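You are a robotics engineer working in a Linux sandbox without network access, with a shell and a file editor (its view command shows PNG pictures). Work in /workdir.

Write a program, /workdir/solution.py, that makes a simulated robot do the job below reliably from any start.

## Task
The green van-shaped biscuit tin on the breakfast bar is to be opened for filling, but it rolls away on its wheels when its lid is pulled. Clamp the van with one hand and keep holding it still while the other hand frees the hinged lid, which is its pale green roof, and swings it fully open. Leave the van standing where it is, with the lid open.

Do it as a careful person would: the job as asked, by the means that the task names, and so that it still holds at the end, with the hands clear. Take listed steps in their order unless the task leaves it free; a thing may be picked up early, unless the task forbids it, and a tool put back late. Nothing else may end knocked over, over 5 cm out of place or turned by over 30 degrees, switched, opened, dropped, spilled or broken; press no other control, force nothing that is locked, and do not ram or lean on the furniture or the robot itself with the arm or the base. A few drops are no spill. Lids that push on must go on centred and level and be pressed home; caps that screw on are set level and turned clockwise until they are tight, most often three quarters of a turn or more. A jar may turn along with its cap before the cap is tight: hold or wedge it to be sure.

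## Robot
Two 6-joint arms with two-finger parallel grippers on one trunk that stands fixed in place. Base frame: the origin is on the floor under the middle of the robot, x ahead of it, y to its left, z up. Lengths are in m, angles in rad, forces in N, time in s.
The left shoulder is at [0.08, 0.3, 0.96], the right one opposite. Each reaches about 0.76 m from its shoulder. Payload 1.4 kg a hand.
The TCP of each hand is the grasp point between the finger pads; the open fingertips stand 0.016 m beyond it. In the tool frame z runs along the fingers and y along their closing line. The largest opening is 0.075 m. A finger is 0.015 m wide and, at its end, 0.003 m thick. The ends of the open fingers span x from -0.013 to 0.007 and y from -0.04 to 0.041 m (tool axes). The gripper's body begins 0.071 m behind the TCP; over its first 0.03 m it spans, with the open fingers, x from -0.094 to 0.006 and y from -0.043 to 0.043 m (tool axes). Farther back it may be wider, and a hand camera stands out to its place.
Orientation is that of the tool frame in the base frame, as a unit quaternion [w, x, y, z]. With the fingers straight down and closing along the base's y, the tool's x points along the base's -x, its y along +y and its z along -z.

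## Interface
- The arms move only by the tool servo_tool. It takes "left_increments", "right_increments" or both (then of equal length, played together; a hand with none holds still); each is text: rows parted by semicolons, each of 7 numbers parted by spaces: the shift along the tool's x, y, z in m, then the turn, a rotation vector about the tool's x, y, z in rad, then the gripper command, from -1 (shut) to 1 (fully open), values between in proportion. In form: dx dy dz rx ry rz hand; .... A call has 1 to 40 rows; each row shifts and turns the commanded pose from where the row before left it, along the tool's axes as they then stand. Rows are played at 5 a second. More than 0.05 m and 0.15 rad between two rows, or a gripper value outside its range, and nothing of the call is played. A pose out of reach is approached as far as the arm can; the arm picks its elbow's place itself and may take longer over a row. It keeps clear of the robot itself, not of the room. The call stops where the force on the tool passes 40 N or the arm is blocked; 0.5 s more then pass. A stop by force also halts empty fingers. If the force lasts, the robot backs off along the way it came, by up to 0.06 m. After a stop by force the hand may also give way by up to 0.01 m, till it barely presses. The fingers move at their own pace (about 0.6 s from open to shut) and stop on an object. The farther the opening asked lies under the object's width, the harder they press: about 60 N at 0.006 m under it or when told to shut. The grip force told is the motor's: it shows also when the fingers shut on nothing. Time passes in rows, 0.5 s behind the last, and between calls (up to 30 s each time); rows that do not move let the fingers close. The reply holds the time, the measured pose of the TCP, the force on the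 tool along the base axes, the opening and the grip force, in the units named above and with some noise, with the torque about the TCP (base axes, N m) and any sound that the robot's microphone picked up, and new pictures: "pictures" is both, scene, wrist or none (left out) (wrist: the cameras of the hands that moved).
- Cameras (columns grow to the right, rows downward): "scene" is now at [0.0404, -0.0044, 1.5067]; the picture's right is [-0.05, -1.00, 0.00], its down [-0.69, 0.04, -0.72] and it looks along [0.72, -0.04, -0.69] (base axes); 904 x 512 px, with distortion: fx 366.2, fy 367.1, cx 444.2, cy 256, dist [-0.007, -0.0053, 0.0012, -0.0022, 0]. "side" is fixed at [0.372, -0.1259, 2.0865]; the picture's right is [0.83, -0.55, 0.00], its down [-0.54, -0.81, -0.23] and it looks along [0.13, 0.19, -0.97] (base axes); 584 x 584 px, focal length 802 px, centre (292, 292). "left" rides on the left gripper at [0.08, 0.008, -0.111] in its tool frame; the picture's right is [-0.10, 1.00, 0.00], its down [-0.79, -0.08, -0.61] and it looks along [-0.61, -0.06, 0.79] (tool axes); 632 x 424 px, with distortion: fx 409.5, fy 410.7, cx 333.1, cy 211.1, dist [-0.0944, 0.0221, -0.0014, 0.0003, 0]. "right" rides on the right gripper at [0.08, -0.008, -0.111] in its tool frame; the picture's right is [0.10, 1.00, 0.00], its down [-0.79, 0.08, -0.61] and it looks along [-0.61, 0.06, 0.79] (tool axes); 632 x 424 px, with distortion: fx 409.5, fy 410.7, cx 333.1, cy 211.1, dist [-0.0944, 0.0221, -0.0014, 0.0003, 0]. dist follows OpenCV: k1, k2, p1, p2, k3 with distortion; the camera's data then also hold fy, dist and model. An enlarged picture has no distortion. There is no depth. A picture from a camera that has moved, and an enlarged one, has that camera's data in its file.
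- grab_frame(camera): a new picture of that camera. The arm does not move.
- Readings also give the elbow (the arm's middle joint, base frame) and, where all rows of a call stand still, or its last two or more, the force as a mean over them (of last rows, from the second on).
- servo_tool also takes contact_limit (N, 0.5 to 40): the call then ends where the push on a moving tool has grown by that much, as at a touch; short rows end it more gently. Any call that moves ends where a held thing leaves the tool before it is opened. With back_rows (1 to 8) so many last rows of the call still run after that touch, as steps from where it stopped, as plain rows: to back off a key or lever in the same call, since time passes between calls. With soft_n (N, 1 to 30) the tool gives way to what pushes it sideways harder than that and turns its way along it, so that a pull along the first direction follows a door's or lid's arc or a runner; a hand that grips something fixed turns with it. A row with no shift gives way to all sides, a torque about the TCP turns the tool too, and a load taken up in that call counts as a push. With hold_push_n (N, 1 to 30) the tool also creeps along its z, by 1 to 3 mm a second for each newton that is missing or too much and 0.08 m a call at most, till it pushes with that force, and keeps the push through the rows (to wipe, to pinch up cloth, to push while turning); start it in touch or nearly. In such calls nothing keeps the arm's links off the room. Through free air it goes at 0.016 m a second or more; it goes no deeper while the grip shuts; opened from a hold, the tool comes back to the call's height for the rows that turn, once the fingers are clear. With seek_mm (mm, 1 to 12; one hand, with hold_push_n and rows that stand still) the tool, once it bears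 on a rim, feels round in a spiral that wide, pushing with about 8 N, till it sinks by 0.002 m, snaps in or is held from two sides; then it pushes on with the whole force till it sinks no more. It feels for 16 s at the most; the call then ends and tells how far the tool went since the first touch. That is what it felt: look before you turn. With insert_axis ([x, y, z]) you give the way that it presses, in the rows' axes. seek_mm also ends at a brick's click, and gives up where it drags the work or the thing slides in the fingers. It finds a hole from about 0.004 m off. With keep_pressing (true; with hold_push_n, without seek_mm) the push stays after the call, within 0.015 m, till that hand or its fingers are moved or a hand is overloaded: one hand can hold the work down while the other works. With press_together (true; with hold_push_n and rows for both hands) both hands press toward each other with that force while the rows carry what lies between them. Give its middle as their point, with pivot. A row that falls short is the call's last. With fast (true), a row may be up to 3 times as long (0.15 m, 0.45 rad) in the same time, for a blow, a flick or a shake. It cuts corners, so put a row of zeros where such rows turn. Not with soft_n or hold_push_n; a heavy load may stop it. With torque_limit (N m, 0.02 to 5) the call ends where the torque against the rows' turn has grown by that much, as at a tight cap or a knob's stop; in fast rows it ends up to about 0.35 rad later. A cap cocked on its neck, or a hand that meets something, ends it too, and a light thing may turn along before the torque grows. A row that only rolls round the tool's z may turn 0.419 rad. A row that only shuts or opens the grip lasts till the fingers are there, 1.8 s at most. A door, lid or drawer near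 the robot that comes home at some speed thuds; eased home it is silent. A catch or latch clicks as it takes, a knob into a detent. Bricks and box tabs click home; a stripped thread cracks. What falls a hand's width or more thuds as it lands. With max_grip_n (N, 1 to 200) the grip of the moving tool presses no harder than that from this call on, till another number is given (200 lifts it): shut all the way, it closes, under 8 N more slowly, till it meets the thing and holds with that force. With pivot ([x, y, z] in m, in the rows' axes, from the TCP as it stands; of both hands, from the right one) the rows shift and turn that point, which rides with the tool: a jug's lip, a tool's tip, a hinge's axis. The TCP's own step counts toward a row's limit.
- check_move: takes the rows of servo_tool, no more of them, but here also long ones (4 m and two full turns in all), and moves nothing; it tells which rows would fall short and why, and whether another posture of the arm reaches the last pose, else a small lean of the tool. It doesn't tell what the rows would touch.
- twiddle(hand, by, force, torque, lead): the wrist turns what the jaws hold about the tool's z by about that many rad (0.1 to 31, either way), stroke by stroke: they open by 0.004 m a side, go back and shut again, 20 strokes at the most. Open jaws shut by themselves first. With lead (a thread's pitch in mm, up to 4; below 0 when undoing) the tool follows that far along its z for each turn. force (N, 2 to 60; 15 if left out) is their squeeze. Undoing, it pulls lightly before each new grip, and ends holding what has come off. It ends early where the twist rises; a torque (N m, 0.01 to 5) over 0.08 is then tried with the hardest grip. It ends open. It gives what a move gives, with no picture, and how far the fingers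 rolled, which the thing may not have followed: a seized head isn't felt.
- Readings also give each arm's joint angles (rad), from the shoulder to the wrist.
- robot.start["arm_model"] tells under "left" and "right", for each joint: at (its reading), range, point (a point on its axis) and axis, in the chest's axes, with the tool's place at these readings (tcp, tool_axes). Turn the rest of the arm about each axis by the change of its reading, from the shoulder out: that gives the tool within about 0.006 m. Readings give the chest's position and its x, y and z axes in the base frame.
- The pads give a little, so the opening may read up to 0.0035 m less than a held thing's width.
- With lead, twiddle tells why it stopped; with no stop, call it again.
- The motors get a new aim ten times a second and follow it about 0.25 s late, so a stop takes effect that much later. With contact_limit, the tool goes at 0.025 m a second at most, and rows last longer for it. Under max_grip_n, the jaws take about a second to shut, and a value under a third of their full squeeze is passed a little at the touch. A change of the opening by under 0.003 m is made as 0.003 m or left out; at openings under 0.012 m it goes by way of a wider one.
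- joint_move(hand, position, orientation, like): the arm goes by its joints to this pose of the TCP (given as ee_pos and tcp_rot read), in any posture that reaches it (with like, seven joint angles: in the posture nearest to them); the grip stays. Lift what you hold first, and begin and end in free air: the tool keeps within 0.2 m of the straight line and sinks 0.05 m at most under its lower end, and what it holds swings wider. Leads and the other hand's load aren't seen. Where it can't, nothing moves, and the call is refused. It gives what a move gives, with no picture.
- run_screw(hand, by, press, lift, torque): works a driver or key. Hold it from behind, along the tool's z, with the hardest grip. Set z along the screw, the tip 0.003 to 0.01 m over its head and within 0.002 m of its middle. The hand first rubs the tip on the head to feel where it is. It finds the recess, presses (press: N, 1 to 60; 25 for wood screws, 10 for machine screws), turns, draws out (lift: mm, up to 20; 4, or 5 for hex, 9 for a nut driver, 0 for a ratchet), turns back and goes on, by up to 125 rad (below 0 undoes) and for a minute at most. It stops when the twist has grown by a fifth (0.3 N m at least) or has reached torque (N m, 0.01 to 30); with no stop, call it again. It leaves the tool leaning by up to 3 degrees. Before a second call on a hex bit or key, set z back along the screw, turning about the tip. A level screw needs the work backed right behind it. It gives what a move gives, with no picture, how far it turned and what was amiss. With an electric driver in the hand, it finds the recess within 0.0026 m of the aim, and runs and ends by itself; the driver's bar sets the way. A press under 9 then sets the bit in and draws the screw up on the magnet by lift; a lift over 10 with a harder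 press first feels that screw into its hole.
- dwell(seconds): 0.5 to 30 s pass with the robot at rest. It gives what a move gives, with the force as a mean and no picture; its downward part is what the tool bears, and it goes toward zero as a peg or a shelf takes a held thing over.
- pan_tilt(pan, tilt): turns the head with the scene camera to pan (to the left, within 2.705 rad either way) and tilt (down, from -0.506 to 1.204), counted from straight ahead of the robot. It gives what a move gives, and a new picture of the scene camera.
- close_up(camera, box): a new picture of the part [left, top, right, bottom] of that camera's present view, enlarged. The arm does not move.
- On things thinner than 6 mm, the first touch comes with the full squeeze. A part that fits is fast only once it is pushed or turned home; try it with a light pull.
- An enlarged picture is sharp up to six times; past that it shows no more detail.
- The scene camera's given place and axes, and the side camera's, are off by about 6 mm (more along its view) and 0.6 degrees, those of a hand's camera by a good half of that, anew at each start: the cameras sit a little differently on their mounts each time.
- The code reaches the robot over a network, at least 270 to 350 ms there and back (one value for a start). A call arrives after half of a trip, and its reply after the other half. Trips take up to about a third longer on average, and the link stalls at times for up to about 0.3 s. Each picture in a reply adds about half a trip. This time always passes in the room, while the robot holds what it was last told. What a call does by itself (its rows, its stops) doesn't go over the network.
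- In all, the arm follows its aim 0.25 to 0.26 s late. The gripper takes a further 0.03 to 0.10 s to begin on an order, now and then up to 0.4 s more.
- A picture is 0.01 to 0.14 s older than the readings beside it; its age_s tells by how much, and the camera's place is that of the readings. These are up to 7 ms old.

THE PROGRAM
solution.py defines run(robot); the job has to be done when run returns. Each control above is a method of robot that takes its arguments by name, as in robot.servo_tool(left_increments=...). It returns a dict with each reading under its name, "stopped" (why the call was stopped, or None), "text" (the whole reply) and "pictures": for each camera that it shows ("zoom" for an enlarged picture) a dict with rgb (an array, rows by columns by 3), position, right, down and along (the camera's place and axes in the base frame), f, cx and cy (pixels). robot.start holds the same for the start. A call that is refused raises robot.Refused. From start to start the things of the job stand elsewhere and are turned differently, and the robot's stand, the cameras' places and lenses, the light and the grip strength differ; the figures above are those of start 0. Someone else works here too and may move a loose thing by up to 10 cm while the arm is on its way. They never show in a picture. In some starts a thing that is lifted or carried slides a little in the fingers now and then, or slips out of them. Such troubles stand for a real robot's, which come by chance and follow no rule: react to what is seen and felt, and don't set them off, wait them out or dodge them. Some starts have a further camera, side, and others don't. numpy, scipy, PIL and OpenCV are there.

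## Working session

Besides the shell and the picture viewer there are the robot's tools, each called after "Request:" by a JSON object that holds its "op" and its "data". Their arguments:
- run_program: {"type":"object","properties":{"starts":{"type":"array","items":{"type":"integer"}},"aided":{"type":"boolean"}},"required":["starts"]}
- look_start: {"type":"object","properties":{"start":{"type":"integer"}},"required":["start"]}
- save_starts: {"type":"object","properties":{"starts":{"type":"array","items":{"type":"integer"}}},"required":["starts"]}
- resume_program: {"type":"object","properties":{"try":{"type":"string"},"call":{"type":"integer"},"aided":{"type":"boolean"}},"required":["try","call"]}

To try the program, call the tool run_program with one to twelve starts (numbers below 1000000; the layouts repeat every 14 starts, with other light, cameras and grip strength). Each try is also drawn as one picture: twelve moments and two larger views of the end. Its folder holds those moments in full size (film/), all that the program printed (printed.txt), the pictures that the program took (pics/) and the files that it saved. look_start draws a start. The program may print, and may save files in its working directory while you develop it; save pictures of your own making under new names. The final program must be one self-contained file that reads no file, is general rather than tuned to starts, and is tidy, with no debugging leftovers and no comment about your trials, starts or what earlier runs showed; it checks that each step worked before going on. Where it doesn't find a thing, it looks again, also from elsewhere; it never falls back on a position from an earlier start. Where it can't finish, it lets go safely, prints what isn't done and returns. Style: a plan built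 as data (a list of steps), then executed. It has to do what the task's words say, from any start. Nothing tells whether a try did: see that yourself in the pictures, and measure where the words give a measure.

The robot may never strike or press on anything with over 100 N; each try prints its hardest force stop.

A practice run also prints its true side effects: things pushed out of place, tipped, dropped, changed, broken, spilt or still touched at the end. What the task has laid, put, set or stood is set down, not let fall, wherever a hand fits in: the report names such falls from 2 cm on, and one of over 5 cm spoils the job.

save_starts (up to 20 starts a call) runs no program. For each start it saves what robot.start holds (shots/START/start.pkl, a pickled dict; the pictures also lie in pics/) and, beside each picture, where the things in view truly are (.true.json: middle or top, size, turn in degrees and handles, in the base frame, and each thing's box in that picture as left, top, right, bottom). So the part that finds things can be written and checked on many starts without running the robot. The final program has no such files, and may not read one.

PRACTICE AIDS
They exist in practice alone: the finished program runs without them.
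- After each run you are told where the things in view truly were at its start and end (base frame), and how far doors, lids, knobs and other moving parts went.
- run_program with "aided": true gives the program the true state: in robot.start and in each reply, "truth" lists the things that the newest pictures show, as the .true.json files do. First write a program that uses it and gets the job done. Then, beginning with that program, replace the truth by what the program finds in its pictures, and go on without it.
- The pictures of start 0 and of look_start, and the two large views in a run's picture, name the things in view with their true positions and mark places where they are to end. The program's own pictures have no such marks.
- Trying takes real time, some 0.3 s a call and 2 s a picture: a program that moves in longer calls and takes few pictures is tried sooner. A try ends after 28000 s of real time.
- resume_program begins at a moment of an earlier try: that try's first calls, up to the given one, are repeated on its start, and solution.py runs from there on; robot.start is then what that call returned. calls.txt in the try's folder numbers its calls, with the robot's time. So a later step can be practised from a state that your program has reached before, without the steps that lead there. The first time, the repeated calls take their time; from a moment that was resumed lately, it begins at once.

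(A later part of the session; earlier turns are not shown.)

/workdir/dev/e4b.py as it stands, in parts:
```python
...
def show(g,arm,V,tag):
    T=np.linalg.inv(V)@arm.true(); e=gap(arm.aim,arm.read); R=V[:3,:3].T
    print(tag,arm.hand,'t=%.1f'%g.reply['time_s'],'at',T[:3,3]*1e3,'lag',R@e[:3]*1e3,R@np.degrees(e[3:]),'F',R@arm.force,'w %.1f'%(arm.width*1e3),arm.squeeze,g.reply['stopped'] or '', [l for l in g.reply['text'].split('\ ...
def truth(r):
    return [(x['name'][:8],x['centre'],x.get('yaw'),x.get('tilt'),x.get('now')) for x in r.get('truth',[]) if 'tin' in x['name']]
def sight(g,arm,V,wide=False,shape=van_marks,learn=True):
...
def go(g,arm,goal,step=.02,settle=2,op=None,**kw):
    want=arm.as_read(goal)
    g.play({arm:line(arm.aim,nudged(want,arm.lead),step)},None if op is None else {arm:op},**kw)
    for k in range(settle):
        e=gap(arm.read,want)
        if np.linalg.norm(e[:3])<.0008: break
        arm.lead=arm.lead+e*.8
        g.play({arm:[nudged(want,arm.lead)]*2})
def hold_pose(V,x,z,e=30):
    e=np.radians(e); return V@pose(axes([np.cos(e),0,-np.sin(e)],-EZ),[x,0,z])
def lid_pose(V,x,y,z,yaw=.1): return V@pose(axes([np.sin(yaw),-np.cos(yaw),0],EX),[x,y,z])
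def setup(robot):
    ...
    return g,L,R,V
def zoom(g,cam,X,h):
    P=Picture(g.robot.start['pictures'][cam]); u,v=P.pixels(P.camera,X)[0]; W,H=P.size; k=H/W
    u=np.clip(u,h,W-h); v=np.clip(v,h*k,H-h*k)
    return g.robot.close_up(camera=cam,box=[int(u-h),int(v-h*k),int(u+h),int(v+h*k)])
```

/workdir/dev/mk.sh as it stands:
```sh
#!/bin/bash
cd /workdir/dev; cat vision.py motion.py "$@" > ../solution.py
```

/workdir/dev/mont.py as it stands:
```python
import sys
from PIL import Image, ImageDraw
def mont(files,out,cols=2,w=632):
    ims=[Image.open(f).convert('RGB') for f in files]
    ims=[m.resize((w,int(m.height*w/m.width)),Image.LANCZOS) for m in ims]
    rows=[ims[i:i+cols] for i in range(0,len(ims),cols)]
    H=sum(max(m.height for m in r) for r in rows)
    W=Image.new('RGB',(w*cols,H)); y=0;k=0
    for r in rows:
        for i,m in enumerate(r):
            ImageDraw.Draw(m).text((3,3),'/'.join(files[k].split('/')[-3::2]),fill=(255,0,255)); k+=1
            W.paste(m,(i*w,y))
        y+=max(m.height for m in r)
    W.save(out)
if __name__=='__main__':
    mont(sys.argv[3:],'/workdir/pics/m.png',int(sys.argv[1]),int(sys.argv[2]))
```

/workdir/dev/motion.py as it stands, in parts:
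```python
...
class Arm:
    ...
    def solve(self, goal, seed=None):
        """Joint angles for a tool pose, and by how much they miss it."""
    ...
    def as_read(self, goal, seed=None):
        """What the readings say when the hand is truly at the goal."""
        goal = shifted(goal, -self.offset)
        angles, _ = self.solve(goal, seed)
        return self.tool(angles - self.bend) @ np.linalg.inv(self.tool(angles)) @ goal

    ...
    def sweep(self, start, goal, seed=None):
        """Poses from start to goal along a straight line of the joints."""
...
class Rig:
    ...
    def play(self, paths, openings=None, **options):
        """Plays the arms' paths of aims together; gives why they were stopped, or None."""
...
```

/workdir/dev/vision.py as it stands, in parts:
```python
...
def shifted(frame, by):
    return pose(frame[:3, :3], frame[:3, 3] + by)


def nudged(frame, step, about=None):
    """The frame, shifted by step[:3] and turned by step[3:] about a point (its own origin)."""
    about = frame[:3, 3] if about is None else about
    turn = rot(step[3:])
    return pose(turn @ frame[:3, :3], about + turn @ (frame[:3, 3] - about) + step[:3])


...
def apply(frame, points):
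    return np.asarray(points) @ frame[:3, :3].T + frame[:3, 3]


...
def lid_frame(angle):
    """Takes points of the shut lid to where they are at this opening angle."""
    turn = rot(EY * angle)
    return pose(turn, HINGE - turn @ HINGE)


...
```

View /workdir/pics/m.png

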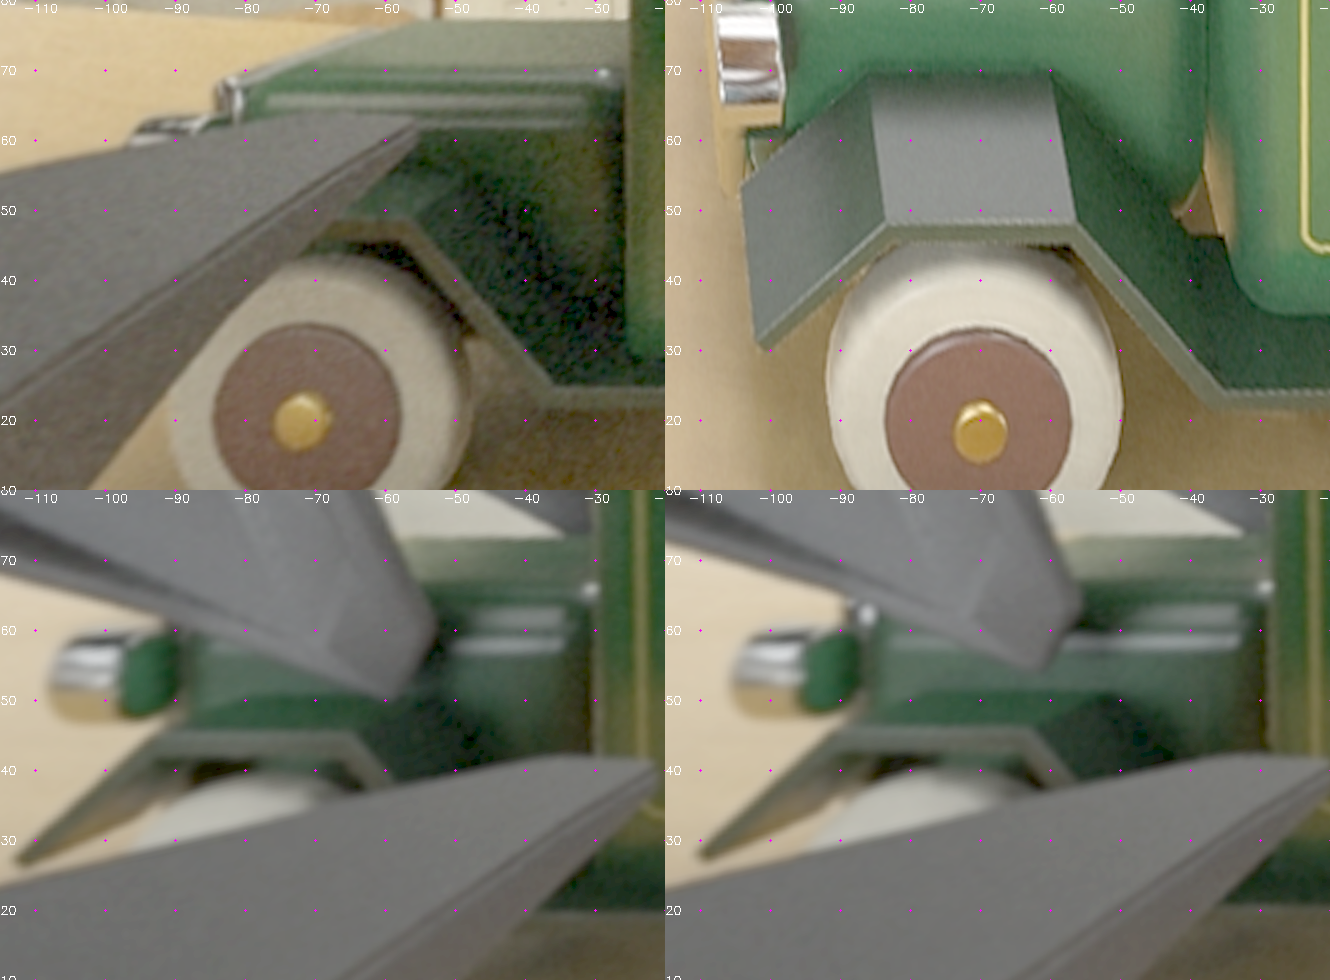

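```bash
cd /workdir/dev && cat > ../solution.py <<'E'
import numpy as np
from scipy.spatial.transform import Rotation
def run(robot):
    r=robot.start; w,x,y,z=r['right_tcp_rot']; R=Rotation.from_quat([x,y,z,w]).as_matrix(); p0=np.array(r['right_ee_pos'])
    def mv(d):
        r=robot.servo_tool(right_increments='%f %f %f 0 0 0 1'%tuple(R.T@np.array(d))); print(np.round(np.array(d)*1e3),np.round((np.array(r['right_ee_pos'])-p0)*1e3,1),r['right_contact_force'],r['right_joint angles'])
    for k in range(3): mv([0,0,-.004])
    robot.grab_frame(camera='left')
    mv([0,0,.03]); mv([0,0,.03])
    for k in range(14): mv([0,0,-.002])
E
```

```text
(no output)
```

Request:
{"op": "resume_program", "data": {"try": "010_start0", "call": 35}}

```text
start 0: the program ran to its end; ended at 57 s after 20 calls; force stops 0; side effects: none; picture: runs/011_start0/film.png
truly, at the start (base frame, m): van-shaped biscuit tin middle [0.571, 0.016, 0.977], turned 75.0 degrees; biscuit tin lid middle [0.579, 0.049, 1.021], turned to -0.0 degrees (shut 0.0, open 110.0); ballpoint pen middle [0.399, -0.482, 0.924], turned -130.0 degrees; rear van wheels middle [0.587, 0.078, 0.941], turned to 0.0 degrees (shut 0.0, open 360.0); front van wheels middle [0.552, -0.052, 0.941], turned to 0.0 degrees (shut 0.0, open 360.0)
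truly, at the end (base frame, m): van-shaped biscuit tin middle [0.566, 0.009, 0.977], turned 74.0 degrees; biscuit tin lid middle [0.576, 0.042, 1.021], turned to -0.0 degrees (shut 0.0, open 110.0); front van wheels middle [0.546, -0.058, 0.941], turned to -18.0 degrees (shut 0.0, open 360.0); rear van wheels middle [0.584, 0.071, 0.941], turned to -18.6 degrees (shut 0.0, open 360.0)
truly, parts that move: biscuit tin lid turns from 0 (shut) to 110 (open) degrees: -0 at the start, -0 to -0 on the way, -0 at the end; rear van wheels turns from 0 (shut) to 360 (open) degrees: 0 at the start, -18.6 to 0.1 on the way, -18.6 at the end; front van wheels turns from 0 (shut) to 360 (open) degrees: 0 at the start, -18 to 0.1 on the way, -18 at the end
[ 0.  0. -4.] [ 0.9  1.  -0.9] [3.2, 0.8, 3.5] [0.25, 0.59, 0.0, 1.354, 0.351, 0.641, -0.654]
[ 0.  0. -4.] [ 2.1  1.8 -2.6] [-4.2, -0.9, 1.3] [0.25, 0.592, 0.0, 1.367, 0.326, 0.641, -0.654]
[ 0.  0. -4.] [ 2.4  1.5 -2.8] [1.6, 0.3, 4.4] [0.25, 0.592, 0.0, 1.368, 0.323, 0.641, -0.654]
[ 0.  0. 30.] [-5.6 -2.2  4. ] [-7.6, -1.4, -3.4] [0.25, 0.59, 0.0, 1.307, 0.456, 0.648, -0.658]
[ 0.  0. 30.] [-3.7 -2.2 36.9] [-5.7, -0.4, -2.6] [0.25, 0.588, 0.0, 1.182, 0.574, 0.649, -0.66]
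[ 0.  0. -2.] [-3.5 -2.2 36.9] [-6.5, -0.4, -1.7] [0.248, 0.588, 0.0, 1.182, 0.574, 0.649, -0.66]
[ 0.  0. -2.] [-2.7 -1.4 37.5] [1.4, 0.1, 0.7] [0.25, 0.588, 0.0, 1.182, 0.569, 0.651, -0.66]
[ 0.  0. -2.] [-2.9 -1.3 36.6] [2.2, 1.1, 1.9] [0.25, 0.588, 0.0, 1.185, 0.565, 0.651, -0.66]
[ 0.  0. -2.] [-3.6 -1.2 31.9] [0.5, 0.3, 1.3] [0.251, 0.588, 0.0, 1.201, 0.555, 0.653, -0.66]
[ 0.  0. -2.] [-3.1 -1.  30.9] [1.1, -0.4, 1.1] [0.251, 0.588, 0.0, 1.204, 0.548, 0.653, -0.66]
[ 0.  0. -2.] [-3.5 -1.1 27.1] [1.6, -0.5, 1.6] [0.251, 0.588, 0.0, 1.218, 0.538, 0.653, -0.66]
[ 0.  0. -2.] [-3.  -0.9 26.4] [3.7, 0.8, 1.8] [0.251, 0.588, 0.0, 1.223, 0.529, 0.653, -0.66]
[ 0.  0. -2.] [-3.5 -0.9 24.2] [1.6, -0.4, 0.8] [0.251, 0.588, 0.0, 1.23, 0.524, 0.653, -0.66]
[ 0.  0. -2.] [-2.9 -1.1 22.5] [4.3, 0.6, 2.5] [0.251, 0.588, 0.0, 1.237, 0.517, 0.653, -0.66]
[ 0.  0. -2.] [-3.6 -1.  19.4] [1.6, -0.3, 1.8] [0.251, 0.59, 0.0, 1.248, 0.508, 0.653, -0.66]
[ 0.  0. -2.] [-3.4 -1.5 17.5] [0.6, -0.5, 2.3] [0.25, 0.59, 0.0, 1.253, 0.503, 0.653, -0.66]
[ 0.  0. -2.] [-3.1 -1.3 15.6] [3.7, -0.1, 2.1] [0.25, 0.59, 0.0, 1.262, 0.49, 0.653, -0.66]
[ 0.  0. -2.] [-3.3 -1.6 12.6] [1.6, -0.7, 1.0] [0.25, 0.59, 0.0, 1.272, 0.483, 0.653, -0.66]
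[ 0.  0. -2.] [-3.9 -1.5 10.1] [2.6, -0.2, 1.6] [0.251, 0.59, 0.0, 1.283, 0.473, 0.654, -0.66]
```

```bash
cd /workdir/dev && cat > e8.py <<'E'
def run(robot):
    g,L,R,V=setup(robot)
    go(g,R,hold_pose(V,-.081,.080),settle=1); sight(g,R,V)
    go(g,R,hold_pose(V,-.080,.073),settle=1,step=.005); show(g,R,V,'over')
    go(g,R,hold_pose(V,-.080,.067),step=.003,settle=1); sight(g,R,V,learn=False); show(g,R,V,'there')
    g.play({R:[R.aim]*8},{R:np.array([.068,.062,.056,.05,0,0,0,0])}); show(g,R,V,'shut'); sight(g,R,V,learn=False)
    go(g,L,lid_pose(V,-.04,.09,.09),settle=0,op=0); sight(g,L,V)
    go(g,L,lid_pose(V,-.042,.060,.081),settle=1); sight(g,L,V)
    go(g,L,lid_pose(V,-.042,.033,.081),step=.008,settle=1); sight(g,L,V); show(g,L,V,'in')
    go(g,L,lid_pose(V,-.037,.033,.081),step=.008,settle=1); sight(g,L,V); show(g,L,V,'against')
    for w in (.016,.019,.022,.025,.028,.032):
        g.play({L:[L.aim]*2},{L:w},pictures='scene'); show(g,L,V,'open%d'%(w*1e3)); print('      ',truth(g.reply))
    robot.grab_frame(camera='left')
    g.play({L:[L.aim]*2},{L:0})
    go(g,L,lid_pose(V,-.038,.033,.109),step=.008,settle=1); show(g,L,V,'up'); print(truth(robot.grab_frame(camera='left')))
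    Vi=np.linalg.inv(V); A=lid_pose(V,-.015,.030,.092)
    def at(d): return V@lid_frame(np.radians(d))@Vi@A
    go(g,L,at(13),step=.008,settle=0); show(g,L,V,'under'); print(truth(robot.grab_frame(camera='left')))
    for a,b in((13,60),(60,100),(100,106),(106,110),(110,114)):
        g.play({L:[nudged(L.as_read(at(d),L.solve(L.aim)[0]),L.lead*0) for d in np.linspace(a,b,int((b-a)/4)+2)[1:]]},pictures='both'); show(g,L,V,'swing%d'%b); show(g,R,V,'    '); print('      ',truth(g.reply))
    zoom(g,'scene',apply(V,[.02,0,.11]),110)
    go(g,L,at(100),settle=0); go(g,L,shifted(at(100),V[:3,1]*.08),settle=0)
    g.play({L:L.sweep(L.aim,L.as_read(lid_pose(V,.14,.15,.14)))},{L:.075}); print(truth(robot.grab_frame(camera='left')))
    zoom(g,'scene',apply(V,[.02,0,.11]),110)
    g.play({R:[R.aim]*6},{R:np.array([.052,.056,.06,.066,.075,.075])}); show(g,R,V,'free'); print(truth(robot.grab_frame(camera='right')))
    go(g,R,hold_pose(V,-.082,.095),settle=0); go(g,R,hold_pose(V,-.17,.14),settle=0)
    zoom(g,'scene',apply(V,[.02,0,.11]),110)
E
sed -i 's/^def zoom(g,cam,X,h):/def zoom(g,cam,X,h):/' e4b.py; ./mk.sh e4b.py e8.py
```

```text
(no output)
```

Request:
{"op": "run_program", "data": {"starts": [0,5,7], "aided": true}}

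```text
start 0: the program ran to its end; ended at 81 s after 56 calls; force stops 0; side effects: none; picture: runs/012_start0/film.png
truly, at the start (base frame, m): van-shaped biscuit tin middle [0.571, 0.016, 0.977], turned 75.0 degrees; biscuit tin lid middle [0.579, 0.049, 1.021], turned to -0.0 degrees (shut 0.0, open 110.0); ballpoint pen middle [0.399, -0.482, 0.924], turned -130.0 degrees; rear van wheels middle [0.587, 0.078, 0.941], turned to 0.0 degrees (shut 0.0, open 360.0); front van wheels middle [0.552, -0.052, 0.941], turned to 0.0 degrees (shut 0.0, open 360.0)
truly, at the end (base frame, m): van-shaped biscuit tin middle [0.576, 0.018, 0.977], turned 75.0 degrees; biscuit tin lid middle [0.609, 0.141, 1.081], turned to 110.0 degrees (shut 0.0, open 110.0); front van wheels middle [0.558, -0.05, 0.941], turned to 5.2 degrees (shut 0.0, open 360.0); rear van wheels middle [0.593, 0.08, 0.941], turned to 5.3 degrees (shut 0.0, open 360.0); ballpoint pen middle [0.399, -0.482, 0.924], turned -130.0 degrees
truly, parts that move: biscuit tin lid turns from 0 (shut) to 110 (open) degrees: -0 at the start, -0 to 110 on the way, 110 at the end; rear van wheels turns from 0 (shut) to 360 (open) degrees: 0 at the start, 0 to 5.3 on the way, 5.3 at the end; front van wheels turns from 0 (shut) to 360 (open) degrees: 0 at the start, 0 to 5.2 on the way, 5.2 at the end
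, None, None, 9.1)]
up left t=50.6 at [-37.5  33.1 108. ] lag [-0.3  0.9 -9.9] [ 1.1 -0.8 -0.1] F [-0.1  1.7 -3. ] w 0.0 46.5  []
[('van-shap', [0.571, 0.016, 0.977], 75.0, 0, None), ('biscuit ', [0.58, 0.051, 1.032], None, None, 9.0)]
under left t=52.6 at [-18.   28.6 120.7] lag [-5.5 -0.7 -6.5] [ 0.4 -0.5 -0.1] F [-1.5 -0.9 -2.8] w 0.0 46.0  []
[('van-shap', [0.571, 0.016, 0.977], 75.0, 0, None), ('biscuit ', [0.581, 0.052, 1.038], None, None, 15.1)]
swing60 left t=56.5 at [ 33.7  28.6 183.8] lag [ -4.3  -1.3 -12. ] [ 1.2 -0.4 -0.1] F [-3.1 -5.4  0. ] w 0.0 46.6  []
     right t=56.5 at [-79.9  -0.1  62.3] lag [0.3 0.2 2.9] [-0.5 -0.2 -0. ] F [0.5 1.5 0.8] w 55.7 59.3  []
       [('van-shap', [0.571, 0.017, 0.977], 75.0, 0, None), ('biscuit ', [0.589, 0.082, 1.077], None, None, 57.3)]
swing100 left t=59.9 at [113.8  28.5 209.2] lag [-1.9 -1.5 -4.5] [ 0.6 -0.6  0.2] F [-1.  -5.6  1.7] w 0.0 46.1  []
     right t=59.9 at [-79.9  -0.1  62.3] lag [0.3 0.2 2.9] [-0.5 -0.2 -0.1] F [-0.4  0.6  2. ] w 55.7 59.3  []
       [('van-shap', [0.571, 0.017, 0.977], 75.0, 0, None), ('biscuit ', [0.602, 0.131, 1.084], None, None, 101.2)]
swing106 left t=61.4 at [125.9  29.  206.6] lag [-1.9 -1.  -4.9] [ 0.7 -0.3 -0. ] F [-0.3 -7.6  2. ] w 0.0 45.8  []
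     right t=61.4 at [-79.8  -0.1  62.3] lag [0.4 0.3 2.9] [-0.5 -0.2 -0.1] F [-1.   0.6 -0.6] w 55.7 59.6  []
       [('van-shap', [0.571, 0.017, 0.977], 75.0, 0, None), ('biscuit ', [0.604, 0.138, 1.082], None, None, 107.7)]
swing110 left t=63.0 at [130.5  29.3 207. ] lag [-5.1 -0.6 -2.5] [ 0.6 -0.4 -0.7] F [-1.7 -3.   1.7] w 0.0 46.1  []
     right t=63.0 at [-79.8  -0.1  62.3] lag [0.4 0.3 2.9] [-0.5 -0.2 -0.1] F [0.1 0.8 1.3] w 55.7 59.0  []
       [('van-shap', [0.571, 0.017, 0.977], 75.0, 0, None), ('biscuit ', [0.604, 0.14, 1.081], None, None, 110.0)]
swing114 left t=64.6 at [130.3  30.1 208.7] lag [-12.9   0.3   2. ] [-0.4 -0.  -2.3] F [-3.1 -2.5  2.8] w 0.0 46.1  []
     right t=64.6 at [-79.4  -0.4  62.4] lag [ 0.8 -0.   3. ] [-0.5 -0.2 -0.1] F [-0.1 -0.   0.5] w 55.7 59.7  []
       [('van-shap', [0.571, 0.017, 0.977], 75.0, 0, None), ('biscuit ', [0.604, 0.141, 1.081], None, None, 110.0)]
[('van-shap', [0.571, 0.018, 0.977], 75.0, 0, None), ('biscuit ', [0.604, 0.141, 1.081], None, None, 110.0)]
free right t=77.3 at [-79.6   1.3  61.4] lag [0.7 1.6 1.9] [-0.1 -0.1  0.1] F [-0.2 -0.7  2. ] w 75.0 0.0  []
[('van-shap', [0.576, 0.018, 0.977], 75.0, 0, None), ('biscuit ', [0.609, 0.141, 1.081], None, None, 110.0)]

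start 5: the program ran to its end; ended at 84 s after 55 calls; force stops 0; side effects: none; picture: runs/012_start5/film.png
truly, at the start (base frame, m): van-shaped biscuit tin middle [0.482, -0.048, 0.977], turned 75.0 degrees; biscuit tin lid middle [0.49, -0.015, 1.021], turned to -0.0 degrees (shut 0.0, open 110.0); front van wheels middle [0.463, -0.116, 0.941], turned to -0.0 degrees (shut 0.0, open 360.0); rear van wheels middle [0.498, 0.014, 0.941], turned to -0.0 degrees (shut 0.0, open 360.0); left bar cupboard left door middle [0.445, 0.267, 0.491], turned to 0.0 degrees (shut 0.0, open 90.0)
truly, at the end (base frame, m): van-shaped biscuit tin middle [0.482, -0.047, 0.977], turned 75.0 degrees; biscuit tin lid middle [0.515, 0.077, 1.081], turned to 110.0 degrees (shut 0.0, open 110.0); front van wheels middle [0.464, -0.115, 0.941], turned to 2.1 degrees (shut 0.0, open 360.0); rear van wheels middle [0.499, 0.015, 0.941], turned to 2.2 degrees (shut 0.0, open 360.0); ballpoint pen middle [0.499, -0.582, 0.924], turned -130.0 degrees
truly, parts that move: biscuit tin lid turns from 0 (shut) to 110 (open) degrees: -0 at the start, -0 to 110 on the way, 110 at the end; front van wheels turns from 0 (shut) to 360 (open) degrees: -0 at the start, -0 to 2.1 on the way, 2.1 at the end; rear van wheels turns from 0 (shut) to 360 (open) degrees: -0 at the start, -0 to 2.2 on the way, 2.2 at the end; left bar cupboard left door turns from 0 (shut) to 90 (open) degrees: 0 at the start, 0 to 0 on the way, 0 at the end
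1.4 at [-37.3  32.3 105. ] lag [ -1.   -0.5 -10.2] [ 0.6 -1.2 -0.4] F [-0.3  0.5 -3. ] w 0.0 37.8  []
[('van-shap', [0.482, -0.048, 0.977], 75.0, 0, None), ('biscuit ', [0.491, -0.014, 1.028], None, None, 6.1)]
under left t=53.7 at [-16.2  29.1 120.5] lag [-4.5 -0.6 -4. ] [ 0.3 -0.7 -0.5] F [-3.9 -3.  -2.4] w 0.0 37.4  []
[('van-shap', [0.482, -0.048, 0.977], 75.0, 0, None), ('biscuit ', [0.492, -0.012, 1.038], None, None, 14.8)]
swing60 left t=57.5 at [ 34.6  29.1 191.6] lag [-3.5 -1.  -4.1] [ 0.2 -0.7 -0.4] F [-2.3 -1.1 -1.4] w 0.0 37.3  []
     right t=57.5 at [-79.1  -1.   65.6] lag [-0.4 -1.2  4.4] [-0.3 -0.4 -0.2] F [-1.7 -1.4  1.7] w 55.6 49.0  []
       [('van-shap', [0.482, -0.048, 0.977], 75.0, 0, None), ('biscuit ', [0.5, 0.02, 1.078], None, None, 59.2)]
swing100 left t=61.1 at [113.4  27.9 211.8] lag [-2.3 -2.1 -1.9] [ 0.2 -0.4  0.1] F [-4.  -5.8  2.9] w 0.0 37.2  []
     right t=61.1 at [-79.   -0.9  65.6] lag [-0.3 -1.2  4.4] [-0.3 -0.4 -0.2] F [-1.2 -2.3  2.5] w 55.6 48.4  []
       [('van-shap', [0.482, -0.048, 0.977], 75.0, 0, None), ('biscuit ', [0.513, 0.066, 1.084], None, None, 100.9)]
swing106 left t=62.7 at [125.6  27.7 208.9] lag [-2.1 -2.4 -2.6] [ 0.4 -0.6 -0.2] F [-1.9 -3.8  2. ] w 0.0 37.1  []
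     right t=62.7 at [-79.1  -1.   65.6] lag [-0.4 -1.2  4.4] [-0.3 -0.4 -0.2] F [ 0.1 -0.7  1.4] w 55.6 49.2  []
       [('van-shap', [0.482, -0.048, 0.977], 75.0, 0, None), ('biscuit ', [0.514, 0.073, 1.082], None, None, 107.4)]
swing110 left t=64.3 at [130.8  28.4 208.2] lag [-4.8 -1.7 -1.2] [ 0.1 -0.5 -0.7] F [-2.7 -4.6  2.2] w 0.0 37.2  []
     right t=64.3 at [-79.1  -1.   65.6] lag [-0.4 -1.2  4.4] [-0.3 -0.4 -0.2] F [-0.1 -1.4  1.3] w 55.6 48.9  []
       [('van-shap', [0.482, -0.048, 0.977], 75.0, 0, None), ('biscuit ', [0.515, 0.076, 1.081], None, None, 110.0)]
swing114 left t=66.0 at [130.6  29.5 209.6] lag [-12.6  -0.5   2.9] [-0.6  0.  -2.6] F [-5.1 -2.7  2.7] w 0.0 37.2  []
     right t=66.0 at [-78.9  -1.   65.7] lag [-0.1 -1.3  4.5] [-0.3 -0.5 -0.3] F [ 0.9 -0.1  1.7] w 55.6 49.1  []
       [('van-shap', [0.482, -0.047, 0.977], 75.0, 0, None), ('biscuit ', [0.515, 0.076, 1.081], None, None, 110.0)]
[('van-shap', [0.482, -0.047, 0.977], 75.0, 0, None), ('biscuit ', [0.515, 0.077, 1.081], None, None, 110.0)]
free right t=79.3 at [-77.9  -0.9  65.5] lag [ 0.8 -1.1  4.3] [-0.3 -0.5 -0. ] F [ 0.1 -0.2  0.9] w 75.0 0.1  []
[('van-shap', [0.482, -0.047, 0.977], 75.0, 0, None), ('biscuit ', [0.515, 0.077, 1.081], None, None, 110.0)]

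start 7: the program ran to its end; ended at 82 s after 56 calls; force stops 0; side effects: none; picture: runs/012_start7/film.png
truly, at the start (base frame, m): van-shaped biscuit tin middle [0.631, 0.002, 0.977], turned 75.0 degrees; biscuit tin lid middle [0.639, 0.035, 1.021], turned to -0.0 degrees (shut 0.0, open 110.0); ballpoint pen middle [0.399, -0.532, 0.924], turned -130.0 degrees; rear van wheels middle [0.647, 0.064, 0.941], turned to 0.0 degrees (shut 0.0, open 360.0)
truly, at the end (base frame, m): van-shaped biscuit tin middle [0.631, 0.005, 0.977], turned 75.0 degrees; biscuit tin lid middle [0.664, 0.129, 1.081], turned to 110.0 degrees (shut 0.0, open 110.0); front van wheels middle [0.614, -0.063, 0.941], turned to 7.4 degrees (shut 0.0, open 360.0); rear van wheels middle [0.648, 0.067, 0.941], turned to 8.0 degrees (shut 0.0, open 360.0); ballpoint pen middle [0.399, -0.532, 0.924], turned -130.0 degrees
truly, parts that move: biscuit tin lid turns from 0 (shut) to 110 (open) degrees: -0 at the start, -0 to 110 on the way, 110 at the end; rear van wheels turns from 0 (shut) to 360 (open) degrees: 0 at the start, 0 to 8 on the way, 8 at the end; front van wheels turns from 0 (shut) to 360 (open) degrees: 0 at the start, 0 to 7.4 on the way, 7.4 at the end
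eft t=51.4 at [-37.8  33.2 101.4] lag [ -2.    1.  -15.7] [ 1.3 -1.1 -0.5] F [ 0.3  1.  -2.3] w 0.0 42.5  []
[('van-shap', [0.632, 0.004, 0.977], 75.0, 0, None), ('biscuit ', [0.641, 0.038, 1.026], None, None, 4.5)]
under left t=53.4 at [-15.   28.9 119.2] lag [-3.9 -0.5 -7.1] [ 0.3 -0.4 -0.2] F [-3.7 -6.6 -2.5] w 0.0 42.1  []
[('van-shap', [0.632, 0.004, 0.977], 75.0, 0, None), ('biscuit ', [0.642, 0.04, 1.038], None, None, 14.5)]
swing60 left t=57.3 at [ 33.9  29.2 183.5] lag [ -4.   -0.6 -12.3] [ 1.1 -0.7 -0.1] F [-0.8 -1.5 -1.9] w 0.0 42.4  []
     right t=57.3 at [-78.8  -0.9  63.5] lag [-1.5 -1.2  0.1] [ 0.  -0.1 -0.3] F [ 0.6 -4.3  1.5] w 55.5 54.3  []
       [('van-shap', [0.632, 0.004, 0.977], 75.0, 0, None), ('biscuit ', [0.649, 0.07, 1.077], None, None, 57.0)]
swing100 left t=60.7 at [114.3  27.3 208.9] lag [-1.4 -2.6 -4.7] [ 0.6 -0.5 -0.3] F [-0.7 -5.8  1.8] w 0.0 42.2  []
     right t=60.7 at [-78.8  -0.9  63.5] lag [-1.5 -1.2  0.1] [ 0.  -0.1 -0.3] F [ 1.8 -4.3  1.3] w 55.5 54.1  []
       [('van-shap', [0.632, 0.004, 0.977], 75.0, 0, None), ('biscuit ', [0.663, 0.119, 1.084], None, None, 101.5)]
swing106 left t=62.2 at [125.7  27.8 207.6] lag [-2.  -2.  -3.9] [ 0.8 -0.4  0.1] F [-0.6  1.9  0.2] w 0.0 42.3  []
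     right t=62.2 at [-78.7  -0.9  63.5] lag [-1.4 -1.2  0.1] [ 0.  -0.1 -0.3] F [ 0.8 -2.5  1.3] w 55.5 54.3  []
       [('van-shap', [0.632, 0.004, 0.977], 75.0, 0, None), ('biscuit ', [0.664, 0.125, 1.082], None, None, 107.4)]
swing110 left t=63.8 at [130.6  28.  206.6] lag [-5.  -1.9 -2.8] [ 0.3 -0.3 -0.6] F [-1.5 -8.8  2.7] w 0.0 42.3  []
     right t=63.8 at [-78.7  -0.9  63.5] lag [-1.4 -1.2  0.1] [ 0.  -0.1 -0.3] F [-0.2 -3.3  0.8] w 55.5 54.2  []
       [('van-shap', [0.632, 0.005, 0.977], 75.0, 0, None), ('biscuit ', [0.665, 0.128, 1.081], None, None, 110.0)]
swing114 left t=65.4 at [129.7  28.5 207.7] lag [-13.5  -1.4   1. ] [-0.1 -0.1 -2.2] F [-1.8 -5.8  1.4] w 0.0 41.6  []
     right t=65.4 at [-78.5  -0.9  63.5] lag [-1.2 -1.1  0.1] [ 0.  -0.1 -0.3] F [ 0.6 -4.3  0.9] w 55.5 54.2  []
       [('van-shap', [0.632, 0.005, 0.977], 75.0, 0, None), ('biscuit ', [0.665, 0.129, 1.081], None, None, 110.0)]
[('van-shap', [0.632, 0.005, 0.977], 75.0, 0, None), ('biscuit ', [0.665, 0.129, 1.081], None, None, 110.0)]
free right t=77.9 at [-78.5  -0.8  62.7] lag [-1.2 -1.1 -0.7] [ 0.1 -0.1 -0.2] F [ 1.2 -3.9  1.5] w 75.0 0.1  []
[('van-shap', [0.631, 0.005, 0.977], 75.0, 0, None), ('biscuit ', [0.664, 0.129, 1.081], None, None, 110.0)]
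```

```bash
cd /workdir/dev && for s in 0 5 7; do echo == $s; sed -E "s/\('van-shap', //; s/\('biscuit ', \[[^]]*\], None, None,//; s/, None\)//" ../runs/012_start$s/printed.txt | cut -c1-170 | head -30; done; R=../runs/012_start0/pics; python3 mont.py 2 700 $(ls $R/*zoom.png) $(ls $R/*left.png | tail -1) $(ls $R/*left.png | sed -n '8p;9p')
```

```text
== 0
  sight right 124 143 at [-169.4   -0.6  123.6] corr [ 2.8 -1.5 -1.7] [ 0.6  5.1 -0.5] [[0.571, 0.016, 0.977], 75.0, 0,  -0.0)]
  sight left 160 176 at [ 61.2 134.4 130.6] corr [1.1 7.  1.6] [ 0.5 -0.1  1.9] [[0.571, 0.016, 0.977], 75.0, 0,  -0.0)]
  sight right 133 150 at [-117.8    1.4   95.4] corr [-1.   2.8 -0.6] [0.2 0.3 0.5] [[0.571, 0.016, 0.977], 75.0, 0,  -0.0)]
  sight right 109 152 at [-81.3   2.7  77.6] corr [ 0.4  2.  -1.2] [ 0.2 -0.1  0.2] [[0.571, 0.016, 0.977], 75.0, 0,  -0.0)]
over right t=17.4 at [-79.9  -0.4  75.1] lag [-0.7  1.2  7.2] [-0.6 -0.4  0.1] F [-2.1  1.7  0.9] w 75.0 0.1  []
  sight right 88 124 at [-82.7   0.   61.9] corr [-2.6 -0.6 -1.2] [ 0.1 -0.8  0. ] [[0.571, 0.016, 0.977], 75.0, 0,  -0.0)]
there right t=20.2 at [-80.1   0.6  63.1] lag [0.  0.9 3.6] [-0.3 -0.3  0. ] F [-0.1 -1.5  0. ] w 75.0 0.0  []
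shut right t=24.0 at [-80.3   0.3  62.4] lag [-0.1  0.6  2.9] [-0.4 -0.2  0.1] F [-1.1  1.1  0.1] w 55.7 60.0  []
  sight right 70 106 at [-82.9   0.1  61.2] corr [-2.6 -0.2 -1.2] [ 0.  -0.9 -0. ] [[0.571, 0.016, 0.977], 75.0, 0,  -0.0)]
  sight left 84 88 at [-37.9  96.2  88.4] corr [-0.1  3.9 -1.6] [-1.9  0.4 -0.2] [[0.571, 0.016, 0.977], 75.0, 0,  -0.0)]
  sight left 76 83 at [-45.8  60.9  82.3] corr [-3.6 -0.2  0.8] [ 1.  -0.2  0. ] [[0.571, 0.016, 0.977], 75.0, 0,  -0.0)]
  sight left 74 87 at [-43.1  32.7  79. ] corr [-1.1 -0.3  0.1] [-0.  0.  0.] [[0.571, 0.016, 0.977], 75.0, 0,  -0.0)]
in left t=33.2 at [-43.1  32.7  79. ] lag [0.8 3.5 1.3] [0.3 0.1 0.1] F [1.6 4.1 1.5] w 0.0 45.9  []
  sight left 71 84 at [-38.1  31.7  78.2] corr [ 0.2 -0.4 -0.5] [ 0.2 -0.1  0.1] [[0.571, 0.016, 0.977], 75.0, 0,  -0.0)]
against left t=36.1 at [-38.1  31.7  78.2] lag [-2.3  0.3  0.2] [0.  0.2 0. ] F [-0.5 -1.8  0. ] w 0.0 45.4  []
open16 left t=38.2 at [-37.9  31.8  78.4] lag [-2.1  0.4  0.5] [0.  0.  0.1] F [-1.6 -1.9 -0.2] w 16.0 0.2  []
       [[0.571, 0.016, 0.977], 75.0, 0,  -0.0)]
open19 left t=39.5 at [-38.1  31.8  79.5] lag [-2.3  0.4  1.6] [-0.3  0.3  0.1] F [-0.2 -0.9  0.1] w 18.5 0.0  []
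       [[0.571, 0.016, 0.977], 75.0, 0,  0.0)]
open22 left t=41.4 at [-37.6  31.4  80.6] lag [-1.8  0.1  2.7] [-0.6  0.5  0.1] F [-0.9 -0.9  0.3] w 21.0 0.0  []
       [[0.571, 0.016, 0.977], 75.0, 0,  1.0)]
open25 left t=43.0 at [-38.   31.9  82.6] lag [-2.2  0.5  4.8] [-1.1  0.7  0.1] F [-1.4 -1.9 -0.4] w 24.9 0.0  []
       [[0.571, 0.016, 0.977], 75.0, 0,  9.2)]
open28 left t=44.5 at [-37.5  31.9  84.1] lag [-1.7  0.5  6.3] [-1.3  0.8  0.1] F [-1.1 -0.9 -0.6] w 27.7 0.1  []
       [[0.571, 0.016, 0.977], 75.0, 0,  9.2)]
open32 left t=45.8 at [-37.8  31.9  85.9] lag [-2.   0.5  8.1] [-1.8  0.9  0.1] F [-0.9 -0.   0.1] w 31.9 0.1  []
       [[0.571, 0.016, 0.977], 75.0, 0,  9.1)]
up left t=50.6 at [-37.5  33.1 108. ] lag [-0.3  0.9 -9.9] [ 1.1 -0.8 -0.1] F [-0.1  1.7 -3. ] w 0.0 46.5  []
[[0.571, 0.016, 0.977], 75.0, 0,  9.0)]
under left t=52.6 at [-18.   28.6 120.7] lag [-5.5 -0.7 -6.5] [ 0.4 -0.5 -0.1] F [-1.5 -0.9 -2.8] w 0.0 46.0  []
== 5
  sight right 109 134 at [-170.2    6.1  129.3] corr [0.8 2.5 5.1] [ 0.5  3.4 -0.4] [[0.482, -0.048, 0.977], 75.0, 0,  -0.0)]
  sight left 148 176 at [ 61.9 132.4 107.6] corr [  2.8   3.4 -19.6] [-3.8  2.5  3.5] [[0.482, -0.048, 0.977], 75.0, 0,  -0.0)]
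  sight right 132 151 at [-119.5   -0.3   98.1] corr [-2.3  1.  -0.9] [0.4 0.2 0.3] [[0.482, -0.048, 0.977], 75.0, 0,  -0.0)]
  sight right 112 156 at [-82.5   2.4  76.2] corr [-0.3  1.3 -1. ] [ 0.1 -0.1  0.1] [[0.482, -0.048, 0.977], 75.0, 0,  -0.0)]
over right t=19.3 at [-79.9  -0.1  73.1] lag [-1.1 -0.4  5.9] [-0.1 -0.5 -0.1] F [-0.6 -0.1  1.8] w 75.0 0.1  []
  sight right 92 139 at [-79.6  -0.2  66.9] corr [ 0.   0.3 -0. ] [-0.  -0.  -0.1] [[0.482, -0.048, 0.977], 75.0, 0,  -0.0)]
there right t=20.8 at [-79.6  -0.5  66.9] lag [-0.9 -0.9  5.7] [-0.2 -0.5  0. ] F [-0.5 -1.4  2.1] w 75.0 0.1  []
shut right t=24.2 at [-79.5  -0.7  65.7] lag [-0.7 -1.   4.5] [-0.3 -0.4 -0.1] F [-0.1 -1.1  2.4] w 55.6 48.4  []
  sight right 69 108 at [-79.8   0.1  65.6] corr [-0.2  0.8 -0.1] [ 0.1 -0.1 -0.3] [[0.482, -0.048, 0.977], 75.0, 0,  -0.0)]
  sight left 78 89 at [-29.5  93.1  97.1] corr [8.3 2.4 4.1] [-0.2  0.7 -3.1] [[0.482, -0.048, 0.977], 75.0, 0,  -0.0)]
  sight left 70 78 at [-47.1  55.4  84.4] corr [-5.2 -4.9  3. ] [ 3.9 -0.3  0. ] [[0.482, -0.048, 0.977], 75.0, 0,  -0.0)]
  sight left 78 85 at [-42.5  30.3  79.1] corr [-1.  -2.6 -0.8] [ 1.8 -0.2  0.4] [[0.482, -0.048, 0.977], 75.0, 0,  -0.0)]
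in left t=33.7 at [-42.5  30.3  79.1] lag [0.7 2.6 1.6] [-0.1 -0.1  0.2] F [2.  2.4 0.8] w 0.0 38.5  []
  sight left 76 81 at [-37.7  31.7  77.4] corr [ 0.1  0.3 -0.2] [-0.3  0.  -0.1] [[0.482, -0.048, 0.977], 75.0, 0,  -0.0)]
against left t=36.7 at [-37.7  31.7  77.4] lag [-2.1 -0.4  0.8] [-0.1  0.3 -0.4] F [-1.8 -1.3  0.8] w 0.0 38.5  []
open16 left t=38.9 at [-37.7  31.6  77.9] lag [-2.  -0.5  1.3] [-0.1  0.3 -0.4] F [-0.1  0.1  0.3] w 16.0 0.1  []
       [[0.482, -0.048, 0.977], 75.0, 0,  -0.0)]
open19 left t=40.4 at [-37.6  31.8  79.3] lag [-1.9 -0.2  2.6] [-0.5  0.5 -0.3] F [0.  0.  0.4] w 18.9 0.0  []
       [[0.482, -0.048, 0.977], 75.0, 0,  0.0)]
open22 left t=41.8 at [-37.6  31.6  80.3] lag [-1.9 -0.3  3.7] [-0.7  0.8 -0.4] F [-1.  1.  2.] w 21.4 0.2  []
       [[0.482, -0.048, 0.977], 75.0, 0,  0.9)]
open25 left t=43.3 at [-37.5  31.7  82.3] lag [-1.7 -0.2  5.7] [-1.1  1.1 -0.4] F [1.1 0.4 0.7] w 25.4 0.1  []
       [[0.482, -0.048, 0.977], 75.0, 0,  6.8)]
open28 left t=44.7 at [-37.5  31.7  83.5] lag [-1.6 -0.1  6.9] [-1.4  1.3 -0.4] F [0.2 1.5 0.9] w 28.1 0.1  []
       [[0.482, -0.048, 0.977], 75.0, 0,  6.7)]
open32 left t=46.2 at [-37.6  31.5  85.3] lag [-1.7 -0.3  8.7] [-1.7  1.5 -0.2] F [0.4 0.4 1.3] w 32.1 0.2  []
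       [[0.482, -0.048, 0.977], 75.0, 0,  6.7)]
up left t=51.4 at [-37.3  32.3 105. ] lag [ -1.   -0.5 -10.2] [ 0.6 -1.2 -0.4] F [-0.3  0.5 -3. ] w 0.0 37.8  []
[[0.482, -0.048, 0.977], 75.0, 0,  6.1)]
under left t=53.7 at [-16.2  29.1 120.5] lag [-4.5 -0.6 -4. ] [ 0.3 -0.7 -0.5] F [-3.9 -3.  -2.4] w 0.0 37.4  []
== 7
  sight right 136 160 at [-167.1   -5.5  121.7] corr [ 6.2 -5.5  0.6] [-4.9  4.7  3. ] [[0.631, 0.002, 0.977], 75.0, 0,  -0.0)]
  sight left 152 171 at [ 59.9 145.2 139.6] corr [-0.3 16.2 10.2] [-2.1  1.7  2.1] [[0.631, 0.002, 0.977], 75.0, 0,  -0.0)]
  sight right 127 166 at [-121.2    0.5   84. ] corr [-1.8  1.2 -2.2] [0.5 0.1 0.5] [[0.631, 0.002, 0.977], 75.0, 0,  -0.0)]
  sight right 127 165 at [-82.3   1.1  80. ] corr [-0.2  0.7 -0.3] [-0.4 -0.3 -0.2] [[0.631, 0.002, 0.977], 75.0, 0,  -0.0)]
over right t=17.9 at [-80.8  -2.   73.2] lag [-2.6 -1.3  6.4] [-0.6 -0.4 -0.5] F [-2.8  5.9 -0.6] w 75.0 0.1  []
  sight right 87 126 at [-82.4  -0.9  61.6] corr [-1.9 -0.7 -2.2] [ 0.4 -0.6  0.4] [[0.631, 0.002, 0.977], 75.0, 0,  -0.0)]
there right t=20.6 at [-80.5  -0.2  63.8] lag [-3.1 -0.7  0.3] [ 0.4  0.4 -0.3] F [-0.7  2.4 -0.7] w 75.0 0.1  []
shut right t=23.9 at [-78.9  -0.8  63.7] lag [-1.6 -1.   0.3] [-0.  -0.2 -0.1] F [ 2.3 -6.1  2.3] w 55.5 54.3  []
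  sight right 61 103 at [-82.8   0.5  62.2] corr [-4.   1.3 -1.5] [-0.5 -0.3  0.4] [[0.632, 0.004, 0.977], 75.0, 0,  -0.0)]
  sight left 75 82 at [-38.3  92.4  92. ] corr [-1.3  1.5 -0.8] [-0.8  0.1 -0.7] [[0.632, 0.004, 0.977], 75.0, 0,  -0.0)]
  sight left 69 77 at [-46.7  62.   82.1] corr [-3.6  1.7  0.6] [-0.1 -0.2  0.3] [[0.632, 0.004, 0.977], 75.0, 0,  -0.0)]
  sight left 69 80 at [-42.7  31.1  80.8] corr [-0.6 -1.5 -0. ] [ 0.2  0.2 -0.3] [[0.632, 0.004, 0.977], 75.0, 0,  -0.0)]
in left t=33.6 at [-42.7  31.1  80.8] lag [-0.6  1.5  5. ] [-0.2 -0.4  0.2] F [2.5 3.9 1.1] w 0.0 40.6  []
  sight left 64 74 at [-38.   32.2  75.7] corr [-0.5 -0.3 -0.5] [-0.  -0.  -0.1] [[0.632, 0.004, 0.977], 75.0, 0,  -0.0)]
against left t=36.6 at [-38.   32.2  75.7] lag [-2.4 -0.4  0.2] [ 0.1 -0.  -0.3] F [-1.4 -2.9  0.6] w 0.0 40.3  []
open16 left t=38.6 at [-38.1  32.2  77.7] lag [-2.5 -0.6  2.2] [-0.4  0.2 -0.2] F [-0.6 -1.   0. ] w 15.9 0.0  []
       [[0.632, 0.004, 0.977], 75.0, 0,  -0.0)]
open19 left t=40.6 at [-38.   32.   79.4] lag [-2.5 -0.8  3.9] [-0.8  0.4 -0.3] F [-1.9 -2.4 -0.4] w 18.9 0.1  []
       [[0.632, 0.004, 0.977], 75.0, 0,  -0.0)]
open22 left t=42.0 at [-38.2  32.1  80.4] lag [-2.7 -0.7  4.9] [-1.1  0.4 -0.2] F [-0.7 -0.3 -0.2] w 21.3 0.1  []
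       [[0.632, 0.004, 0.977], 75.0, 0,  0.9)]
open25 left t=43.4 at [-38.2  32.1  82.4] lag [-2.8 -0.8  6.9] [-1.4  0.5 -0.3] F [-1.9 -2.4  0.1] w 25.2 0.1  []
       [[0.632, 0.004, 0.977], 75.0, 0,  2.6)]
open28 left t=44.9 at [-38.   32.2  83.7] lag [-2.6 -0.8  8.3] [-1.7  0.6 -0.2] F [-0.6 -0.3  0. ] w 28.2 0.1  []
       [[0.632, 0.004, 0.977], 75.0, 0,  3.5)]
open32 left t=46.2 at [-38.1  32.   85.4] lag [-2.7 -1.  10. ] [-2.1  0.6 -0.2] F [-2.1 -1.5  0.2] w 31.8 0.0  []
       [[0.632, 0.004, 0.977], 75.0, 0,  5.0)]
up left t=51.4 at [-37.8  33.2 101.4] lag [ -2.    1.  -15.7] [ 1.3 -1.1 -0.5] F [ 0.3  1.  -2.3] w 0.0 42.5  []
[[0.632, 0.004, 0.977], 75.0, 0,  4.5)]
under left t=53.4 at [-15.   28.9 119.2] lag [-3.9 -0.5 -7.1] [ 0.3 -0.4 -0.2] F [-3.7 -6.6 -2.5] w 0.0 42.1  []
```

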